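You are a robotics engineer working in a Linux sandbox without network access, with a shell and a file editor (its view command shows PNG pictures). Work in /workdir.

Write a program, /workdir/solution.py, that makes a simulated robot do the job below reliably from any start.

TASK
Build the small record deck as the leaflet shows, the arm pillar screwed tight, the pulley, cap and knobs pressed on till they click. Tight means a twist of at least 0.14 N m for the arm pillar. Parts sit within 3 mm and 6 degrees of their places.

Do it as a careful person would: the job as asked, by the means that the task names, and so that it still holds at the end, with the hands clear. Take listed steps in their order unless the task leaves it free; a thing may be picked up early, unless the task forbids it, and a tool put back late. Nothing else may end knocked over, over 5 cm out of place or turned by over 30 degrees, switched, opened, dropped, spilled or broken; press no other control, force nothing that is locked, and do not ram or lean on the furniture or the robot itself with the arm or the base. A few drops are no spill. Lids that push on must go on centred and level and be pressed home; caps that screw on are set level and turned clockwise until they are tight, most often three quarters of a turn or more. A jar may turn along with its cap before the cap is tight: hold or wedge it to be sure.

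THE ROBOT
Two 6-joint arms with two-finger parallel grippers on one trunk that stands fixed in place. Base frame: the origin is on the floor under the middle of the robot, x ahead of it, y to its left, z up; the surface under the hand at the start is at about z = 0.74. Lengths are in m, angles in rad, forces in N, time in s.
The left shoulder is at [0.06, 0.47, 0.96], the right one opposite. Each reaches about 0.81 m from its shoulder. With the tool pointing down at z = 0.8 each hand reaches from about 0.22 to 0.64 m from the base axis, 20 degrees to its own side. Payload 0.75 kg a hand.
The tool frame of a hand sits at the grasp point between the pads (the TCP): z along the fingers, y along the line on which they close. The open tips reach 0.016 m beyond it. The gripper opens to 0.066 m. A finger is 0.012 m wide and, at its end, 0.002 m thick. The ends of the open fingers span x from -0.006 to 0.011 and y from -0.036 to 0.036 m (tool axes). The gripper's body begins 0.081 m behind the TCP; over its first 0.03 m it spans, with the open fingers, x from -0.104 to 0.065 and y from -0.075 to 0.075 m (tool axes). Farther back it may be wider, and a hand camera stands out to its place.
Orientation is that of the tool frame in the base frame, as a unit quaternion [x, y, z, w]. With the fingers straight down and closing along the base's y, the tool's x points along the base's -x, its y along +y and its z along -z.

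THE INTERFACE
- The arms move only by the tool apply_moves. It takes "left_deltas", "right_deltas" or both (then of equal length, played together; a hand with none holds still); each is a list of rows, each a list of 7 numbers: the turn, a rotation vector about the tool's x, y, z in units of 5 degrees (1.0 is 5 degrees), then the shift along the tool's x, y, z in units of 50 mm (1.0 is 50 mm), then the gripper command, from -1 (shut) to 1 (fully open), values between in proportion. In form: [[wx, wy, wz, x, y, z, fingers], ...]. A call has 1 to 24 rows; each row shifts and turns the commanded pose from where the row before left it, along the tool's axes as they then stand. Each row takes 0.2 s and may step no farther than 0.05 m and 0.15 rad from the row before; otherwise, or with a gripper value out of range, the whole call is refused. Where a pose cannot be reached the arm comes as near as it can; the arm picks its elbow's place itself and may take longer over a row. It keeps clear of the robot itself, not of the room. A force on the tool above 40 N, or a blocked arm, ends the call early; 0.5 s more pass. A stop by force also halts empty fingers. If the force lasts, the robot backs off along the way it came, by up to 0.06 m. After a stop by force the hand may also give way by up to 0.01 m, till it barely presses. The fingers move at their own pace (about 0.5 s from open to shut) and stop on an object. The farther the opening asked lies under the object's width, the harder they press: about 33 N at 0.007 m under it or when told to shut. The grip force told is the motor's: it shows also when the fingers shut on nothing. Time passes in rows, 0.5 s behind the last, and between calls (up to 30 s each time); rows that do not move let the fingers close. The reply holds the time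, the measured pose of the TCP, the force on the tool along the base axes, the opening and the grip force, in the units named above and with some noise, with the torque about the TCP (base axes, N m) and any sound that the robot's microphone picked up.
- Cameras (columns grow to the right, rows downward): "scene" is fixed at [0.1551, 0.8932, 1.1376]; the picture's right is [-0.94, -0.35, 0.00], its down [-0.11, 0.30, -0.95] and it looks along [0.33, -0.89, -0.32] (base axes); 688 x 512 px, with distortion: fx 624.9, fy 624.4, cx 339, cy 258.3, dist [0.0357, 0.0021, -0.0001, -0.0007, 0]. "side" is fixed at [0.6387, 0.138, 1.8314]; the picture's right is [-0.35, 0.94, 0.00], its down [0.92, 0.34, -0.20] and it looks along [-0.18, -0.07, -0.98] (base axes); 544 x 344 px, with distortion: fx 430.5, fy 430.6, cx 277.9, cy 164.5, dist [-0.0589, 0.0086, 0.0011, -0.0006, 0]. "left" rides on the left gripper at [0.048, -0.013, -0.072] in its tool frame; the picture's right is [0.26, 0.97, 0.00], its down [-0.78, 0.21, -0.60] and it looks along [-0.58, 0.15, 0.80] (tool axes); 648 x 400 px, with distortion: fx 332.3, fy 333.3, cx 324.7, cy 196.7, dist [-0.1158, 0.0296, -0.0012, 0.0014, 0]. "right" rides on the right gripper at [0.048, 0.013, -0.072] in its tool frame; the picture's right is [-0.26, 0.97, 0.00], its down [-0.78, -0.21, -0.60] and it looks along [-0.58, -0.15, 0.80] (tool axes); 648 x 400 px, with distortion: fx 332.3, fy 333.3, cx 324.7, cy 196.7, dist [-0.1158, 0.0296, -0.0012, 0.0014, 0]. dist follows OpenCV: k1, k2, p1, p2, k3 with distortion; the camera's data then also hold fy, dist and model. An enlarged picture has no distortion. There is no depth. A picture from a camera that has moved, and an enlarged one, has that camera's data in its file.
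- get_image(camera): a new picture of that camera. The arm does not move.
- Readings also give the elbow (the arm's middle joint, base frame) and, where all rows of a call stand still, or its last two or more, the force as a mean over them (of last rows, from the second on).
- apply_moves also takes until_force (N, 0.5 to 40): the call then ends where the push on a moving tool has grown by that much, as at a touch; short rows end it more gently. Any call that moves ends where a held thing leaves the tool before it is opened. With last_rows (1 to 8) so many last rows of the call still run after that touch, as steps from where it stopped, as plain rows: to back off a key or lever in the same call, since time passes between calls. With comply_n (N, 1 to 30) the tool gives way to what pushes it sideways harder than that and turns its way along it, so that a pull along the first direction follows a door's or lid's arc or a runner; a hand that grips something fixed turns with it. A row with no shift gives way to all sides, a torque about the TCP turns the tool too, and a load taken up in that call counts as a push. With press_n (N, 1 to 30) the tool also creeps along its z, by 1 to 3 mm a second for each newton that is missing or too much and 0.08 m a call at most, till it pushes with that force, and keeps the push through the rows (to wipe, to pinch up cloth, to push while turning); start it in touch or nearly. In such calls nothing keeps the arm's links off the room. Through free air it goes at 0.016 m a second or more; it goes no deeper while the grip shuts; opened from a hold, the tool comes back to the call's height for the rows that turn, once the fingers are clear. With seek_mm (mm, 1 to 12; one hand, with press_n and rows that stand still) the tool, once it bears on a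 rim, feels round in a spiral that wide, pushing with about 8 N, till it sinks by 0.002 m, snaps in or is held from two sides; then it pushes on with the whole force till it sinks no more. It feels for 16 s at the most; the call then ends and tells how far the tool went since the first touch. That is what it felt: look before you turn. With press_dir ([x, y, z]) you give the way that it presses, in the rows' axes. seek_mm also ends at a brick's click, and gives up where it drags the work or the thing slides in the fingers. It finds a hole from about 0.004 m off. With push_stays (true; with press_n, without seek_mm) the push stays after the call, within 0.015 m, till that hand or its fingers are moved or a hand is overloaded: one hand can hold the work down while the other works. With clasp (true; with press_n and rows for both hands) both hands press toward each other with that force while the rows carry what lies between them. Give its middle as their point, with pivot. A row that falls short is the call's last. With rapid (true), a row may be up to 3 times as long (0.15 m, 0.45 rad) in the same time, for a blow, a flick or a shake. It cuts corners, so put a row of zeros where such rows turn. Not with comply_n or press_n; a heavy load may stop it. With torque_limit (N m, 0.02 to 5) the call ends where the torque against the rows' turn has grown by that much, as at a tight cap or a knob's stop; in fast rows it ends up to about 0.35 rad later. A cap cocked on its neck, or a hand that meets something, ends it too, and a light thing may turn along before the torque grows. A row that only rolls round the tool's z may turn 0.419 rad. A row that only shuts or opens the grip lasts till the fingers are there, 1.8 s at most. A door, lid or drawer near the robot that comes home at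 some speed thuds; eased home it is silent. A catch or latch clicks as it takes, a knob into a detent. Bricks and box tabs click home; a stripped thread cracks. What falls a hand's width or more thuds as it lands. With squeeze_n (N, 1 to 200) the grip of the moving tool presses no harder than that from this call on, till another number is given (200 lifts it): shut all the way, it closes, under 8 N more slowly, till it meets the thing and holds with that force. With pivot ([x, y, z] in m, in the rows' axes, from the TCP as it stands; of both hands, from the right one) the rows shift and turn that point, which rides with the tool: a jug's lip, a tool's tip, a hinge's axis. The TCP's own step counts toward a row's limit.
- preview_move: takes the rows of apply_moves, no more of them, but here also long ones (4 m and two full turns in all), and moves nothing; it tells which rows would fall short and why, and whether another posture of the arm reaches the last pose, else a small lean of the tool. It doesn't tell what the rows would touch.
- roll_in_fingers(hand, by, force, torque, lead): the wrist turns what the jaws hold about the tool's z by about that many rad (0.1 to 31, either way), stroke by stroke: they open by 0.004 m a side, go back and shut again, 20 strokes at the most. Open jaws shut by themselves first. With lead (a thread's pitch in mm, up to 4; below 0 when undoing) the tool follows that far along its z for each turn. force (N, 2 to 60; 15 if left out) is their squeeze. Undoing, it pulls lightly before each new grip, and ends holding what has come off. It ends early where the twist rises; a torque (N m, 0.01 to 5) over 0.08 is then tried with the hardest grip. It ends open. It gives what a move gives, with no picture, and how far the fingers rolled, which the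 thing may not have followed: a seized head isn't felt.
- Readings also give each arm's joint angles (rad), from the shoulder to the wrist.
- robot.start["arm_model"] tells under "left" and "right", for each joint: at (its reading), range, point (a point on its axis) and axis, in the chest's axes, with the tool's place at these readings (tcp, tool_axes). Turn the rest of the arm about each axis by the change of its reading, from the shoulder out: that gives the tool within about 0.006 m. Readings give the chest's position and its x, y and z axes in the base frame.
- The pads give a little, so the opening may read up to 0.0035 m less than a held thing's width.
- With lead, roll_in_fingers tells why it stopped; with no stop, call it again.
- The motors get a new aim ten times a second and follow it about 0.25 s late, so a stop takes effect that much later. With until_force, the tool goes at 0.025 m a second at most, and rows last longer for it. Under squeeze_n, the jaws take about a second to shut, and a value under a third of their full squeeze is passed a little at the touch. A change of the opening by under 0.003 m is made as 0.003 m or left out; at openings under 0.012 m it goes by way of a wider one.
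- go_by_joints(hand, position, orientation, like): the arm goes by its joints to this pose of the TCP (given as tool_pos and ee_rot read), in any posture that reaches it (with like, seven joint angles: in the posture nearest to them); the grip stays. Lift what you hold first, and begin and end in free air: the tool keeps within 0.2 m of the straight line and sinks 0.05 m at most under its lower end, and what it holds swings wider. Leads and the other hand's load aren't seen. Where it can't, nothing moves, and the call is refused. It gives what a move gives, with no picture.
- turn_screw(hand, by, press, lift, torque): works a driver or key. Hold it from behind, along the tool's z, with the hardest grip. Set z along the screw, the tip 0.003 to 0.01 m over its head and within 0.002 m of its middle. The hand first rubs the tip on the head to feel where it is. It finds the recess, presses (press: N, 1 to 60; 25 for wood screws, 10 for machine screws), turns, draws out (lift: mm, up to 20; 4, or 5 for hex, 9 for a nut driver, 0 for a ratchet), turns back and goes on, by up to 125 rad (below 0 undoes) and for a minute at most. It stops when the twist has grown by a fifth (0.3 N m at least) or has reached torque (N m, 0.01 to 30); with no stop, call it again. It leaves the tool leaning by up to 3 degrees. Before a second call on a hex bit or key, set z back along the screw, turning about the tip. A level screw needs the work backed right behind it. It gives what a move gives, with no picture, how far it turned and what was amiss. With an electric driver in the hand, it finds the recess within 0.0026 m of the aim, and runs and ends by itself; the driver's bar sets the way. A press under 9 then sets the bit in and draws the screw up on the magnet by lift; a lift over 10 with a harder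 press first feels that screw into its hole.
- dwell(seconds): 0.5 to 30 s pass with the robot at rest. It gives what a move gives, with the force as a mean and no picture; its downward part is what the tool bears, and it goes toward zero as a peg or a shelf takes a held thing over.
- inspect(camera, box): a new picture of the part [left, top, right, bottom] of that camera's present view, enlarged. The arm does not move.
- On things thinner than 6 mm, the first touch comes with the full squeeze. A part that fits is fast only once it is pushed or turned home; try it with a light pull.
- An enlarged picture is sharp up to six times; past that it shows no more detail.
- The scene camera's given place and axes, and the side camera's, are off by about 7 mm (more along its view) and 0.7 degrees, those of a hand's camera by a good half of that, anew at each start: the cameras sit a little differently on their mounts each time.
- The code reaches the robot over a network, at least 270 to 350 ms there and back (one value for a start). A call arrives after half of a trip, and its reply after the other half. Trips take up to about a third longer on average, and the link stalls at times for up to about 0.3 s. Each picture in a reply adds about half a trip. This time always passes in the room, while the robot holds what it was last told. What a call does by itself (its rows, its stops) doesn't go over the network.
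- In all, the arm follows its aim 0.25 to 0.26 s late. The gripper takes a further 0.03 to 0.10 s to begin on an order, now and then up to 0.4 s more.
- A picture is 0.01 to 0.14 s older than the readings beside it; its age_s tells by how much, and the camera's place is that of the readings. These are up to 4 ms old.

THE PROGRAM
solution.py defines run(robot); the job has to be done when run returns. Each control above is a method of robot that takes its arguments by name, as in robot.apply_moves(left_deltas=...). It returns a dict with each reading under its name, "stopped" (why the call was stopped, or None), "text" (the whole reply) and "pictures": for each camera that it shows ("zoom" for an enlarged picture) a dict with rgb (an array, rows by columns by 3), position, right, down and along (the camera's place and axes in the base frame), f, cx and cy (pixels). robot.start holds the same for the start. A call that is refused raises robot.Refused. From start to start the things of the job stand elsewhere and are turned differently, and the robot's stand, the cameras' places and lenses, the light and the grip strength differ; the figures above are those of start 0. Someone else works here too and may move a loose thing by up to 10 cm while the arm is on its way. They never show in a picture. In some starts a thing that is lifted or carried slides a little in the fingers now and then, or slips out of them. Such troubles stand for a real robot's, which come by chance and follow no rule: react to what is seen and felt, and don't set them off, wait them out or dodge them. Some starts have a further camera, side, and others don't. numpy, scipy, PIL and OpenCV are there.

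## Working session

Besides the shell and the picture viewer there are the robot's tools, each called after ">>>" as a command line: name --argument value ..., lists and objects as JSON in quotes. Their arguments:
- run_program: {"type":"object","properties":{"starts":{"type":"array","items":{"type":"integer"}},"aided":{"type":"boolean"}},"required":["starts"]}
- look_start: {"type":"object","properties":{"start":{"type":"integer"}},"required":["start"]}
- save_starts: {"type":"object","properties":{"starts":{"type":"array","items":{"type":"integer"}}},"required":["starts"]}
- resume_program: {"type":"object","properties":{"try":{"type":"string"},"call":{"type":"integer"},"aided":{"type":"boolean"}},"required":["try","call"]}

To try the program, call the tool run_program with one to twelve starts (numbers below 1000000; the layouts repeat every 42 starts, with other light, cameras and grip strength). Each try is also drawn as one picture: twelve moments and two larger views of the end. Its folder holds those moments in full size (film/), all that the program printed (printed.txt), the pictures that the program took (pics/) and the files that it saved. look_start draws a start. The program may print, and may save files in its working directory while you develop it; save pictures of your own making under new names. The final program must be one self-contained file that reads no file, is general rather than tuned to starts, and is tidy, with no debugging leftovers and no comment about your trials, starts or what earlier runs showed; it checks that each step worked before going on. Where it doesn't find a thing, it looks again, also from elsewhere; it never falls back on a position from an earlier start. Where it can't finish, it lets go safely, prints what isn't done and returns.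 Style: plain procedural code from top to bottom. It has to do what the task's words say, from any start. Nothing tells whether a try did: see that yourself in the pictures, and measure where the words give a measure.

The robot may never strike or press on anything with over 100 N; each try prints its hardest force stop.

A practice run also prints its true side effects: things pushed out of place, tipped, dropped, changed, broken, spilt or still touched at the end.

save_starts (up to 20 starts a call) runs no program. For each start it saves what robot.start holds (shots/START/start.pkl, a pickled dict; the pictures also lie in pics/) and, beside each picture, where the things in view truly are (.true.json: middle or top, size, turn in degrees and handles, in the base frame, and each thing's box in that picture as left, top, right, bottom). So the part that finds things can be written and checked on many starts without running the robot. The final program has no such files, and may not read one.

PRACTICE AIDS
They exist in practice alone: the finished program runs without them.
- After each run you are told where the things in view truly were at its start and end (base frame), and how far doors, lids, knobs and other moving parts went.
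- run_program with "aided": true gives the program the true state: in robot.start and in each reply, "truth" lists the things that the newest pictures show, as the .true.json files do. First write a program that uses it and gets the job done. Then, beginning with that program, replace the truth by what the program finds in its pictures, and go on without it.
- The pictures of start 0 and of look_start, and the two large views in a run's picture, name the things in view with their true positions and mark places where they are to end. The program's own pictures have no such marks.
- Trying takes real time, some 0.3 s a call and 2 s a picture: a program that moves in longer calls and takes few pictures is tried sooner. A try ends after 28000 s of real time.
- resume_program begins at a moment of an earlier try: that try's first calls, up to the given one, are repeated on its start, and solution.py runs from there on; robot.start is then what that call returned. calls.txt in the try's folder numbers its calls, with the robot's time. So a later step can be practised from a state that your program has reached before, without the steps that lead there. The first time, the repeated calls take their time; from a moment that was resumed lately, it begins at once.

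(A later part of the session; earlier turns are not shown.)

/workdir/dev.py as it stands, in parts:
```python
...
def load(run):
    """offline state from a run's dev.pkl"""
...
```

```bash
cd /workdir; sed -i 's/v.f>450/v.f>300/' exp/r2.py; ./py exp/r2.py > tmp/o1.txt 2>&1 & 
cd /workdir; for s in 2 17 8; do echo $s; W=130 ./lg 019_start$s 0pulley 1idler " close |plinth plinth|measure|seated|slide|exam|closed|error" | head -16; done; python3 - <<'E'
import pickle
d=pickle.load(open('/workdir/runs/019_start4/dev.pkl','rb'))
for i in list(range(101,110))+[124]: 
    r=d['calls'][i][2]; t=[(x['centre'],x['yaw'],x['tilt']) for x in r.get('truth',[]) if x['name'] in('motor pulley',)]
    print(i+1,t,r['left_ft_force'],r['left_moment'],r['left_finger_gap'],r['stopped'])
print([x for x in r['truth'] if x['name']=='motor pulley'])
E
wait; cat tmp/o1.txt
```

```text
2
74 CHECKPOINT 0pulley 74
79 #2 plan pulley ('right', 0, (0.17), (0.18))
109 #26 press pulley [6. -0.9 -1. 6.1 -1.24 0.16 -0.86]
110 #27 press pulley [14. 0.6 1.5 16.7 -1.35 0.29 -1.04]
111 ! apply_moves None heard: snap
111 #28 press pulley [22. 6.8 6.8 27. -0.9 0.27 -2.09]
17
76 CHECKPOINT 0pulley 76
81 #2 plan pulley ('left', 10, (0.17), (0.18))
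106 #25 lean pulley [3.7 -3.43 2.07 0. 2.3 -2.6 4.8]
107 #26 lean pulley [3.6 -3.46 2.17 0. 0.7 -0.2 7.6]
117 #34 press pulley [6. 0.1 0.2 9.4 -1.38 1.61 -2.52]
118 #35 press pulley [14. 6.4 -4.7 21.4 -2.43 1.89 -3.13]
119 #36 press pulley [22. 3.4 -3.4 27.4 -2.26 2.02 -3.37]
120 #37 press pulley [28. 7.8 -6.7 33.7 -2.28 2.01 -3.38]
8
76 CHECKPOINT 0pulley 76
81 #2 plan pulley ('left', 25, (0.22), (0.27))
113 #28 press pulley [6. -3.5 -4.8 6.9 -1.59 -2.83 -0.96]
114 #29 press pulley [14. 5.3 5. 17.1 -1.65 -2.74 -1.77]
115 #30 press pulley [22. 6.7 7.5 26.6 -1.67 -2.64 -1.88]
116 #31 press pulley [28. 11.7 12.1 31.2 -1.69 -2.59 -1.91]
119 #32 SETBACK pulley it has not clicked
126 #38 press pulley [6. 3.6 3.1 7.2 -1.84 -1.63 -1.38]
127 #39 press pulley [14. 1.6 1.3 18. -2.1 -2.18 -2.18]
128 #40 press pulley [22. 9. 10.6 25.3 -2.08 -2.3 -2.18]
129 #41 press pulley [28. 12.9 13.7 31.2 -2.06 -2.3 -2.21]
132 #42 SETBACK pulley it has not clicked
140 #49 press pulley [6. 5.1 5.9 13. -1.71 -1.63 -1.96]
141 #50 press pulley [14. 1.1 1.5 17.8 -1.65 -2.01 -2.04]
142 #51 press pulley [22. 6.3 5.6 25.8 -1.65 -2.06 -2.13]
143 #52 press pulley [28. 6.2 5.6 28.4 -1.62 -2.13 -2.15]
102 [([0.541, 0.027, 0.796], -36.0, 0)] [-8.5, 8.1, -0.3] [-0.03, -0.15, 0.03] 0.0 None
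103 [([0.541, 0.027, 0.796], -36.0, 0)] [-1.7, 3.0, 0.9] [0.03, 0.07, 0.05] 0.0 None
104 [([0.541, 0.027, 0.796], -36.0, 3)] [3.0, -3.1, 7.8] [0.13, 0.04, 0.0] 0.0 None
105 [([0.541, 0.027, 0.795], -36.0, 7)] [-1.8, 1.0, 15.3] [-0.19, -0.1, 0.0] 0.0 None
106 [([0.541, 0.027, 0.795], -36.0, 7)] [6.1, -7.5, 26.5] [-0.14, -0.09, 0.01] 0.0 None
107 [([0.541, 0.027, 0.795], -36.0, 7)] [10.8, -10.9, 30.3] [-0.13, 0.04, 0.04] 0.0 None
108 [([0.541, 0.028, 0.795], -36.0, 7)] [10.3, -11.8, 31.7] [-0.23, -0.1, 0.07] 0.0 None
109 [([0.541, 0.028, 0.795], -36.0, 7)] [11.6, -11.8, 31.8] [-0.22, -0.1, 0.07] 0.0 None
110 [([0.541, 0.027, 0.796], -36.0, 0)] [-1.1, 0.8, 1.5] [0.09, 0.1, 0.02] 0.0 None
125 [([0.541, 0.027, 0.796], -33.0, 0)] [0.0, 0.6, 0.5] [0.08, 0.13, 0.03] 0.0 stopped in row 3 (left hand): the force on the tool passed its limit at 40 N (the readings are from after the stop); the commanded pose is now the measured one
[{'name': 'motor pulley', 'centre': [0.541, 0.027, 0.796], 'size': [0.014, 0.014, 0.015], 'yaw': -33.0, 'tilt': 0, 'foot_top_z': [0.788, 0.803]}]
16 views
0.6347123438233753
0.7452827046681826 {'r': 4.0, 'tube': 100.2, 'tip': 2.5, 'cut': 1.2, 'end': 114, 'rc': 5.5, 'yc': 16.5, 'rs': 3.9, 'ys': 40, 'cs': 1, 'hole': 4.2, 'hub': 11, 'hh': 16}
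0.7452827046681826 {'r': 4.0, 'tube': 100.2, 'tip': 2.5, 'cut': 1.2, 'end': 114, 'rc': 5.5, 'yc': 16.5, 'rs': 3.9, 'ys': 40, 'cs': 1, 'hole': 4.2, 'hub': 11, 'hh': 16}
```

```bash
cd /workdir; wc -l src/*.py; ls runs | tail -30
```

```text
    84 src/a_geometry.py
   176 src/b_shapes.py
   228 src/c_vision.py
   101 src/d_arms.py
    94 src/e_room.py
   228 src/f_motion.py
   276 src/g_looking.py
   105 src/h_parts.py
   137 src/i_planning.py
   196 src/j_finding.py
   264 src/k_handling.py
    48 src/l_screwing.py
    65 src/m_job.py
    60 src/y_dev.py
  2062 total
012_start10
012_start11
012_start13
012_start14
012_start15
012_start16
012_start2
012_start3
012_start5
012_start6
012_start7
012_start9
013_start2
014_start2
015_start16
015_start17
015_start18
015_start2
015_start4
015_start8
016_start17
016_start2
016_start4
016_start8
017_start17
018_start17
019_start17
019_start2
019_start4
019_start8
```

```bash
cd /workdir; cat src/a_geometry.py src/b_shapes.py src/c_vision.py
```

```text
"""Builds the small record deck with two arms.

Every part is found and measured by fitting its edges to the hand cameras' pictures.
Poses are 4 x 4 matrices; lengths are in metres unless a name says mm.
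"""
from types import SimpleNamespace

import cv2
import numpy as np
from scipy.spatial import ConvexHull
from scipy.spatial.transform import Rotation

# ---------------------------------------------------------------- geometry

MM = 0.001
DEG = np.pi / 180
EX, EY, EZ = np.eye(3)


def unit(v):
    v = np.asarray(v, float)
    return v / np.maximum(np.linalg.norm(v, axis=-1, keepdims=True), 1e-12)


def norm(v):
    return float(np.linalg.norm(v))


def wrap(angle):
    return (angle + np.pi) % (2 * np.pi) - np.pi


def rot(vector):
    return cv2.Rodrigues(np.array(vector, float))[0]


def rotvec(R):
    return Rotation.from_matrix(R).as_rotvec()


def angle_between(a, b):
    return float(np.arccos(np.clip(unit(a) @ unit(b), -1, 1)))


def swing(a, b):
    """The smallest rotation that takes direction a to direction b."""
    axis = np.cross(a, b)
    if norm(axis) < 1e-9:
        axis = np.cross(a, (0.6, 0.48, 0.64))
    return rot(unit(axis) * angle_between(a, b))


def frame(p=(0, 0, 0), R=None):
    T = np.eye(4)
    T[:3, 3] = p
    if R is not None:
        T[:3, :3] = R
    return T


def inv(T):
    return frame(-T[:3, :3].T @ T[:3, 3], T[:3, :3].T)


def carry(T, points):
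    return np.asarray(points) @ T[:3, :3].T + T[:3, 3]


def shifted(T, shift):
    return frame(T[:3, 3] + shift, T[:3, :3])


def nudged(T, twist):
    return frame(T[:3, 3] + twist[:3], rot(twist[3:]) @ T[:3, :3])


def twist_between(A, B):
    """The shift and turn, in the outer frame's axes, that take pose A to pose B."""
    return np.r_[B[:3, 3] - A[:3, 3], rotvec(B[:3, :3] @ A[:3, :3].T)]


def heading(v):
    return float(np.arctan2(v[1], v[0]))


# ---------------------------------------------------------------- shapes
# A shape holds convex solids (for hiding and for clearance) and points on its edges. An edge point is a row of:
# place, step to the next point, the normals of the two faces that meet there, and the edge's number.
# The measures of the pieces are in millimetres.

def line(a, b, normal_a, normal_b, tag=0):
    n = max(2, int(norm(b - a) / (0.5 * MM)))
    rest = np.r_[(b - a) / n, normal_a, normal_b, tag]
    return np.c_[a + np.outer((np.arange(n) + 0.5) / n, b - a), np.tile(rest, (n, 1))]


def circle(centre, axis, radius, face_a, face_b):
    """A round edge; each face's normal is given as (outward, along the axis)."""
    n = max(16, int(2 * np.pi * radius / (0.5 * MM)))
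    a = np.arange(n) * 2 * np.pi / n
    out = np.c_[np.cos(a), np.sin(a), 0 * a] @ swing(EZ, axis).T
    normals = [unit(f[0] * out + f[1] * axis) for f in (face_a, face_b)]
    return np.c_[centre + radius * out, np.cross(axis, out) * 2 * np.pi * radius / n, *normals, 0 * a]


def piece(edges=(), solids=(), barrels=(), patches=()):
    return SimpleNamespace(edges=list(edges), solids=list(solids), barrels=list(barrels), patches=list(patches))


def convex(normals, offsets, corners, radius=0, axis=None):
    centre = (corners.min(0) + corners.max(0)) / 2
    return SimpleNamespace(normals=np.array(normals), offsets=np.array(offsets), corners=corners, centre=centre,
                           bound=np.linalg.norm(corners - centre, axis=1).max(), radius=radius, axis=axis)


def cylinder(radius, low, high, colour, bevel=(0, 0), at=(0, 0, 0), axis=EZ, middle=None):
    r, low, high, at = radius * MM, low * MM, high * MM, np.array(at) * MM
    edges = []
    for end, cut, way in ((low, bevel[0] * MM, -1), (high, bevel[1] * MM, 1)):
        if cut:
            edges.append(circle(at + axis * (end - way * cut), axis, r, (1, 0), (1, way)))
        edges.append(circle(at + axis * end, axis, r - cut, (1, way if cut else 0), (0, way)))
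    a = np.arange(16) * np.pi / 8
    rim = r * np.c_[np.cos(a), np.sin(a), 0 * a] @ swing(EZ, axis).T
    solid = convex([axis, -axis], [at @ axis + high, -at @ axis - low],
                   np.r_[at + rim + axis * low, at + rim + axis * high], r, axis)
    patches = [(at + out + axis * height, out / r, colour) for out in rim
               for height in np.arange(low + 3 * MM, high - 2.5 * MM, max(4 * MM, (high - low) / 6))]
    for share, shade in ((1 - 3 * MM / r, colour), (0.5, middle or colour))[:(radius > 5.5) + (radius > 12)]:
        patches += [(at + out * share + axis * end, axis * way, shade) for out in rim for end, way in ((low, -1), (high, 1))]
    barrel = (at + axis * (low + bevel[0] * MM), axis, high - low - sum(bevel) * MM, r)
    return piece(edges, [solid], [barrel] if barrel[2] > 1.5 * MM else [], patches)


def polyhedron(corners, colour):
    corners = np.array(corners, float) * MM
    solid = hull(corners / MM).solids[0]
    on_face = np.abs(corners @ solid.normals.T - solid.offsets).T < 0.01 * MM
    edges = [line(*corners[on_face[i] & on_face[j]], solid.normals[i], solid.normals[j])
             for i in range(len(on_face)) for j in range(i) if (on_face[i] & on_face[j]).sum() == 2]
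    patches = [(0.55 * corners[own].mean(0) + 0.45 * corner, normal, colour)
               for own, normal in zip(on_face, solid.normals) if np.sort(np.ptp(corners[own], axis=0))[1] > 3.5 * MM
               for corner in corners[own]]
    return piece(edges, [solid], patches=patches)


def block(low, high, colour):
    return polyhedron([(x, y, z) for x in (low[0], high[0]) for y in (low[1], high[1]) for z in (low[2], high[2])], colour)


def hull(corners):
    corners = np.array(corners, float) * MM
    faces = np.unique(ConvexHull(corners).equations.round(7), axis=0)
    return piece(solids=[convex(faces[:, :3], -faces[:, 3], corners)])


def ring(radius, height, way=1, at=(0, 0, 0), axis=EZ):
    """A round mark or the rim of a hole on a face that looks along the axis (way 1) or against it (-1)."""
    return piece([circle((np.array(at) + axis * height) * MM, axis, radius * MM, (0, way), (0, way))])


def end_face(radius, height, way, colour):
    """The middle of a round end: the mouth of a hole, or plain if it has a colour of its own."""
    spots = np.array([(0, 0), (1, 0), (0, 1), (-1, 0), (0, -1)]) * 0.4 * radius
    patches = [(np.r_[spot, height] * MM, EZ * way, colour) for spot in spots] * 2
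    return piece(ring(radius, height, way).edges if colour == "hole" else [], patches=patches)


def ends(radius, length, colour):
    """A hole in the lower end and none in the upper."""
    return end_face(radius, 0, -1, "hole"), end_face(radius, length, 1, colour)


def outline(corners, normal):
    """A straight-sided mark or the rim of a hole on a face."""
    corners = np.array(corners) * MM
    return piece([line(a, b, normal, normal) for a, b in zip(corners, np.roll(corners, -1, 0))])


def shape_of(*pieces):
    edges = [e for p in pieces for e in p.edges]
    edges = [np.c_[e[:, :12], np.full(len(e), i)] for i, e in enumerate(edges)]
    barrels = [b + (len(edges) + i,) for i, b in enumerate(b for p in pieces for b in p.barrels)]
    solids = [s for p in pieces for s in p.solids]
    patches = [np.array(column) for column in zip(*[patch for p in pieces for patch in p.patches])]
    return SimpleNamespace(edges=np.vstack(edges) if edges else np.zeros((0, 13)), barrels=barrels, solids=solids,
                           patches=patches,
                           corners=np.vstack([s.corners for s in solids] or [np.zeros(3)]))


# The plinth's frame: the middle of its top, x to the right and y to the back as seen from the knobs' side.
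BEARING, IDLER_POST, MOTOR_SHAFT = (-25, 8, 0), (-66, 48.2, 0), (-75.5, 21.8, 0)
STUD, SOCKET, KNOB_SHAFTS = (105, 55, 0), (105, -20, 0), ((-117, -75, 0), (56, -80, 0))
PLINTH_TOP = 36 * MM

SHAPES = {
    "plinth": shape_of(
        block((-139.5, -99.5, -28.7), (139.5, 99.5, 0), "wood"),
        ring(10.9, 0.3, at=BEARING), ring(5.1, 0.3, at=BEARING),
        cylinder(7, 0, 3, "metal", at=IDLER_POST), cylinder(3, 3, 16, "metal", (0, 1), IDLER_POST),
        ring(9, 1, at=MOTOR_SHAFT), cylinder(2, 1, 11, "metal", (0, 0.8), MOTOR_SHAFT),
        cylinder(4, 0, 14, "metal", (0, 1), STUD),
        outline(np.array(SOCKET) + [(-5.3, -3.7, 0), (5.3, -3.7, 0), (5.3, 3.7, 0), (-5.3, 3.7, 0)], EZ),
        *[cylinder(6, 0, 2, "metal", at=at) for at in KNOB_SHAFTS],
        *[cylinder(3, 2, 12, "metal", (0, 1), at) for at in KNOB_SHAFTS]),
    "idler": shape_of(cylinder(20, 0, 12, "red", middle="metal"),
                      ring(14.6, 12), ring(4.3, 12), ring(14.6, 0, -1), ring(4.3, 0, -1)),
    "pulley": shape_of(cylinder(7, 0, 15, "brass", (0, 1)), *ends(3.3, 15, "brass")),
    "spindle": shape_of(cylinder(5, 0, 24, "metal", (1, 0)), cylinder(14, 24, 42, "metal"),
                        cylinder(3.5, 42, 70, "metal", (0, 1))),
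    "platter": shape_of(cylinder(85, 0, 20, "metal"), cylinder(83, 20, 22, "cork"), cylinder(18.5, 22, 34, "metal"),
                        ring(3.7, 34)),
    "rest": shape_of(block((-5, -3.5, 0), (5, 3.5, 13), "cream"), block((-9, -6, 13), (9, 6, 40), "cream"),
                     *[polyhedron([(side * x, y, z) for x, z in ((5, 40), (9, 40), (9, 50), (7, 50), (5, 47)) for y in (-6, 6)],
                                  "cream") for side in (-1, 1)]),
    "pillar": shape_of(cylinder(13, 0, 24, "black"), cylinder(4, 24, 49, "metal", (0, 1.2)), ring(5, 0, -1)),
    "arm": shape_of(cylinder(11, 0, 16, "metal"), ring(4.2, 16),
                    cylinder(3.6, -101, -10, "metal", at=(0, 0, 8), axis=EY),
                    block((-2.5, -114, 5.5), (2.5, -101, 10.5), "metal"),
                    cylinder(5.5, 10, 16.5, "metal", at=(0, 0, 8), axis=EY),
                    cylinder(3.5, 16.5, 40, "metal", (0, 1), (0, 0, 8), EY)),
    "cap": shape_of(cylinder(9.5, 0, 14, "orange", (0, 1.5)), *ends(5, 14, "orange")),
    "headshell": shape_of(block((-8, -15, 7), (8, 15, 21), "black"), block((-6, -14, 0), (6, 10, 7), "red"),
                          outline([(-2.7, 15, 11.3), (2.7, 15, 11.3), (2.7, 15, 16.7), (-2.7, 15, 16.7)], EY)),
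    "counterweight": shape_of(cylinder(12, -9, 9, "metal"), ring(5.3, 9), ring(5.3, -9, -1)),
    "weight": shape_of(cylinder(20, 0, 16, "brass", (0, 2)), *ends(5, 16, "brass")),
    "knob": shape_of(cylinder(11, 0, 16, "cream", (0, 1.5)), *ends(4, 16, "cream")),
}

# The board's frame: the middle of its top, with the plinth's axes as both are laid out.
BOARD_THICKNESS = 10 * MM
BOARD = shape_of(block((-390, -160, -10), (390, 160, 0), "green"))
HOLDERS = shape_of(cylinder(11, 0, 12, "green", at=(194.5, 75, 0)), block((183, -4, 0), (206, 4, 22), "green"),
                   block((251, 8, 0), (256, 32, 4), "green"), block((274, 8, 0), (279, 32, 4), "green"),
                   block((321, -57, 0), (350, -33, 10), "green"), cylinder(10.5, 0, 22, "green", at=(-340, -110, 0)))

# The gripper, in the tool frame. A finger's sections are (z, x from, x to, y from, y to), y from its pad outward.
FINGER_TIP = np.array([3.7, 0, 16]) * MM
FINGER_SECTIONS = ((16, -1.5, 9, 0.3, 1.5), (-20, -13.6, 19.7, 3.4, 16.5), (-42, -22, 28, 5, 23), (-81, -16, 20, 6, 26))
GRIPPER_BODY = shape_of(
    block((-24, -75, -108), (26, 75, -81), "black"), block((-26, -26, -230), (26, 26, -108), "black"),
    hull([(x, y, z) for x, z in ((24, -81), (42, -72), (57, -65), (69, -82), (52, -97), (24, -97)) for y in (-28, 28)]),
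    hull([(x, y, z) for x, z in ((-24, -108), (-97, -98), (-110, -118), (-70, -150), (-24, -145)) for y in (-26, 26)]))


def fingers(gap):
    pieces = []
    for side in (-1, 1):
        sections = [[(x, side * (gap / MM / 2 + y), s[0]) for x in s[1:3] for y in s[3:5]] for s in FINGER_SECTIONS]
        pieces += [hull(a + b) for a, b in zip(sections, sections[1:])]
    return shape_of(*pieces)


def finger_edges(gap):
    """The edges of the open fingers that the hand's own camera sees."""
    heel, fork = (-1.51, 0.3, 15.9), (2.54, 1.9, -2.41)
    ends = [(heel, (8.96, 0.3, 15.9)), (heel, (-13.56, 3.43, -20)), (fork, (-3.41, 3.43, -20)),
            (fork, (6.07, 3.43, -20)), ((8.96, 0.54, 15.9), (16.29, 15.74, -20))]
    return shape_of(piece([line(*[(np.array(p) * MM + EY * gap / 2) * (1, side, 1) for p in pair], EX, EX)
                           for side in (-1, 1) for pair in ends]))

# ---------------------------------------------------------------- pictures and edge fitting

def make_view(picture, pose=None):
    """A picture with its lens and its camera's pose (x right, y down, z along the view)."""
    if pose is None:
        pose = given_camera(picture)
    return SimpleNamespace(
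        pose=pose, f=picture["f"], fy=picture.get("fy", picture["f"]), cx=picture["cx"], cy=picture["cy"],
        dist=np.array(picture.get("dist", np.zeros(5)), float), rgb=picture["rgb"], blockers=[],
        levels=[np.ascontiguousarray(picture["rgb"], np.uint8)], cache={})


def given_camera(picture):
    u, _, vt = np.linalg.svd(np.c_[picture["right"], picture["down"], picture["along"]])
    return frame(picture["position"], u @ vt)


def project(view, points):
    """Pixels and depths of points."""
    local = (np.atleast_2d(points) - view.pose[:3, 3]) @ view.pose[:3, :3]
    depth = np.maximum(local[:, 2], 1e-4)
    x, y = local[:, 0] / depth, local[:, 1] / depth
    k1, k2, p1, p2, _ = view.dist
    r2 = x * x + y * y
    bend = 1 + k1 * np.minimum(r2, 2.5) + k2 * np.minimum(r2, 2.5) ** 2
    u = view.f * (x * bend + 2 * p1 * x * y + p2 * (r2 + 2 * x * x)) + view.cx
    v = view.fy * (y * bend + p1 * (r2 + 2 * y * y) + 2 * p2 * x * y) + view.cy
    return np.c_[u, v], depth


def rays(view, pixels):
    lens = np.array([[view.f, 0, view.cx], [0, view.fy, view.cy], [0, 0, 1]])
    flat = cv2.undistortPoints(np.array(pixels, float).reshape(-1, 1, 2), lens, view.dist).reshape(-1, 2)
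    return unit(np.c_[flat, np.ones(len(flat))] @ view.pose[:3, :3].T)


def on_level(view, pixels, height):
    """Where the pixels' rays meet a level plane."""
    ray, eye = rays(view, pixels), view.pose[:3, 3]
    return eye + ray * ((height - eye[2]) / np.minimum(ray[:, 2], -1e-3))[:, None]


def in_picture(view, pixels, margin=2):
    rows, columns = view.rgb.shape[:2]
    return (pixels >= margin).all(1) & (pixels[:, 0] < columns - 1 - margin) & (pixels[:, 1] < rows - 1 - margin)


def level(view, n):
    while len(view.levels) <= n:
        view.levels.append(cv2.pyrDown(view.levels[-1]))
    return view.levels[n]


def sample(image, pixels):
    flat = np.ascontiguousarray(pixels.reshape(len(pixels), -1, 2), np.float32)
    values = cv2.remap(image, flat, None, cv2.INTER_LINEAR, borderMode=cv2.BORDER_REPLICATE)
    return values.reshape(pixels.shape[:-1] + image.shape[2:]).astype(np.float32)


def hidden(solids, points, eye, slack=0.15 * MM):
    """Which points the solids hide from the eye; all in the solids' own frame."""
    way = eye - points
    blocked = np.zeros(len(points), bool)
    for solid in solids:
        offset = solid.centre - points
        along = np.clip((offset * way).sum(1) / (way * way).sum(1), 0, 1)
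        near = np.flatnonzero((((offset - along[:, None] * way) ** 2).sum(1) < solid.bound ** 2) & ~blocked)
        if not len(near):
            continue
        p, d = points[near], way[near]
        gap, rate = solid.offsets - slack - p @ solid.normals.T, d @ solid.normals.T
        t = gap / np.where(np.abs(rate) < 1e-12, 1e-12, rate)
        enter = np.where(rate <= -1e-12, t, 0).max(1).clip(0)
        leave = np.where(rate > -1e-12, t, 1).min(1).clip(None, 1)
        if solid.radius:
            p, d = p - solid.centre, d - np.outer(d @ solid.axis, solid.axis)
            p = p - np.outer(p @ solid.axis, solid.axis)
            a, b = (d * d).sum(1) + 1e-15, (p * d).sum(1)
            root = np.sqrt(np.maximum(b * b - a * ((p * p).sum(1) - (solid.radius - slack) ** 2), 0))
            enter, leave = np.maximum(enter, (-b - root) / a), np.minimum(leave, (-b + root) / a)
        blocked[near] = enter < leave
    return blocked


def unblocked(view, points):
    free = np.ones(len(points), bool)
    for shape, T in view.blockers:
        back = inv(T)
        free &= ~hidden(shape.solids, carry(back, points), carry(back, view.pose[:3, 3]))
    return free


def visible_edges(shape, T, view, spacing):
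    """Points about `spacing` pixels apart on the edges that the view shows, with their normals in the picture."""
    eye = carry(inv(T), view.pose[:3, 3])
    edges = shape.edges
    sight = unit(eye - edges[:, 0:3])
    edges = [edges[np.maximum((sight * edges[:, 6:9]).sum(1), (sight * edges[:, 9:12]).sum(1)) > 0.03]]
    for start, axis, length, radius, tag in shape.barrels:
        across = eye - start - axis * ((eye - start) @ axis)
        if norm(across) > 1.3 * radius:
            cosine, toward = radius / norm(across), unit(across)
            for side in (-1, 1):
                out = cosine * toward + side * np.sqrt(1 - cosine ** 2) * np.cross(axis, toward)
                edges.append(line(start + radius * out, start + radius * out + length * axis, out, out, tag))
    edges = np.vstack(edges)
    points = carry(T, edges[:, :3])
    pixels, depth = project(view, points)
    step = project(view, points + edges[:, 3:6] @ T[:3, :3].T)[0] - pixels
    length = np.linalg.norm(step, axis=1) * (in_picture(view, pixels) & (depth > 0.02))
    keep = np.flatnonzero(np.diff(np.floor(np.cumsum(np.minimum(length / spacing, 1))), prepend=0) > 0)
    keep = keep[~hidden(shape.solids, edges[keep, :3], eye)]
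    keep = keep[unblocked(view, points[keep])]
    return edges[keep], pixels[keep], unit(step[keep])[:, ::-1] * (1, -1), depth[keep]


def edge_candidates(view, pixels, normals, reach):
    """Offsets (pixels) and strengths (0 to 1) of the colour steps along each normal."""
    n = int(np.clip(np.ceil(np.log2(reach / 14)), 0, 4))
    scale = 2 ** n
    half = int(np.ceil(reach / scale / 0.7)) + 2
    offsets = np.arange(-half, half + 1) * 0.7
    lines = pixels[:, None] / scale + normals[:, None] * offsets[None, :, None]
    along = normals[:, None, ::-1] * (1, -1)
    profile = sum(sample(level(view, n), lines + k * along) for k in (-1.3, 0, 1.3)) / 3
    slope = profile[:, 2:] - profile[:, :-2]
    contrast = np.linalg.norm(slope, axis=2)
    relative = contrast / np.sqrt(profile[:, 1:-1].mean(2) + 25)
    before, here, after = contrast[:, :-2], contrast[:, 1:-1], contrast[:, 2:]
    peak = (here > before) & (here >= after)
    fraction = 0.5 * (before - after) / np.minimum(before - 2 * here + after, -1e-3)
    strength = relative[:, 1:-1] ** 2
    strength = strength / (strength + 1.0 + 0.05 * strength.max(1, keepdims=True))
    return (offsets[2:-2] + 0.7 * fraction * peak) * scale, strength * peak


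def edge_terms(shape, T, view, reach, spacing):
    """Edge candidates of one view, in metres at the object, and how a twist of T moves the model's edges."""
    edges, pixels, normals, depth = visible_edges(shape, T, view, spacing)
    if len(edges) < 3:
        return None
    size = depth / view.f
    offsets, strengths = edge_candidates(view, pixels, normals, max(reach / np.median(size), 2.5))
    points = carry(T, edges[:, :3])
    slopes = np.stack([((project(view, points + 1e-5 * e)[0] - pixels) * normals).sum(1) for e in np.eye(3)], 1)
    slopes *= size[:, None] / 1e-5
    return SimpleNamespace(offsets=offsets * size[:, None], strengths=strengths, size=size, edges=edges,
                           pixels=pixels, jacobian=np.c_[slopes, np.cross(points - T[:3, 3], slopes)])


def best_matches(term, predicted, width):
    """For each edge point: its likeliest offset, and how good that match is."""
    width = np.maximum(width, 0.8 * term.size)[:, None]
    merit = term.strengths * np.exp(-0.5 * ((term.offsets - predicted[:, None]) / width) ** 2)
    rows, best = np.arange(len(merit)), merit.argmax(1)
    return term.offsets[rows, best], merit[rows, best], width[:, 0]


def stiffness(shift, turn):
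    """A prior's information matrix from its spreads along and about the frame's axes."""
    return np.diag(np.r_[np.ones(3) * shift, np.ones(3) * turn] ** -2.0)


def fit_pose(shape, T, views, prior, widths, anchor=None, spacing=4):
    """Moves T so that the shape's edges meet those in the views, in rounds of narrowing widths."""
    anchor = T if anchor is None else anchor
    result = SimpleNamespace(pose=T, score=0.0, count=0, information=prior, terms=[])
    for width in widths:
        terms = [t for t in (edge_terms(shape, T, v, 2.5 * width, spacing) for v in views) if t]
        if not terms:
            return result
        twist, pull = np.zeros(6), twist_between(T, anchor)
        for narrow in (1, 0.8, 0.6):
            information, gradient, merits = prior.copy(), prior @ pull, []
            for term in terms:
                offsets, merit, used = best_matches(term, term.jacobian @ twist, width * narrow)
                weighted = term.jacobian * (merit / (4 * used ** 2 + (used / MM * used) ** 2 * 8))[:, None]
                information += weighted.T @ term.jacobian
                gradient += weighted.T @ offsets
                merits.append(merit)
            twist = np.linalg.solve(information, gradient)
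        T = nudged(T, twist)
        merits = np.concatenate(merits)
        result = SimpleNamespace(pose=T, score=float(merits.mean()), count=len(merits),
                                 information=information, terms=terms)
    return result


def edge_maps(view, n):
    """Edge strength of a pyramid level across eight directions, spread by about a pixel."""
    if ("edges", n) not in view.cache:
        image = cv2.GaussianBlur(level(view, n).astype(np.float32), (0, 0), 0.6)
        gx, gy = (cv2.Sobel(image, -1, dx, 1 - dx, scale=0.175) for dx in (1, 0))
        light = image.mean(2) + 25
        xx, xy, yy = ((a * b).sum(2) / light for a, b in ((gx, gx), (gx, gy), (gy, gy)))
        maps = []
        for a in np.arange(8) * np.pi / 8:
            across = np.cos(a) ** 2 * xx + np.sin(2 * a) * xy + np.sin(a) ** 2 * yy
            maps.append(np.pad(across * (across / (xx + yy + 1e-6)) ** 3 / (xx + yy + 2.0), 1))
        view.cache["edges", n] = np.array(maps, np.float16)
    return view.cache["edges", n]


def shift_search(shape, T, view, reach, grain, count=1):
    """The best poses among those that T takes as the camera pans; reach and grain are metres at the object."""
    eye = view.pose[:3, 3]
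    edges, pixels, normals, depth = visible_edges(shape, T, view, 2)
    if len(edges) < 8:
        return []
    size = np.median(depth) / view.f
    n = int(np.clip(np.round(np.log2(grain / size)), 0, 4))
    pick = np.linspace(0, len(edges) - 1, min(len(edges), 260)).astype(int)
    half = int(np.ceil(reach / size / 2 ** n))
    maps = edge_maps(view, n)
    bins = np.round(np.arctan2(normals[pick, 1], normals[pick, 0]) / (np.pi / 8)).astype(int) % 8
    spots, steps = np.round(pixels[pick] / 2 ** n).astype(int) + 1, np.arange(-half, half + 1)
    rows = np.clip(spots[:, 1, None] + steps, 0, maps.shape[1] - 1)
    columns = np.clip(spots[:, 0, None] + steps, 0, maps.shape[2] - 1)
    scores = maps[bins[:, None, None], rows[:, :, None], columns[:, None, :]].mean(0, dtype=np.float32)
    peaks = np.argwhere(scores >= cv2.dilate(scores, np.ones((3, 3))))
    peaks = peaks[np.argsort(-scores[peaks[:, 0], peaks[:, 1]])[:count]]
    middle, found = pixels.mean(0), []
    for row, column in peaks:
        pan = swing(*rays(view, [middle, middle + (np.array([column, row]) - half) * 2 ** n]))
        found.append((float(scores[row, column]), frame(eye + pan @ (T[:3, 3] - eye), pan @ T[:3, :3])))
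    return found
```

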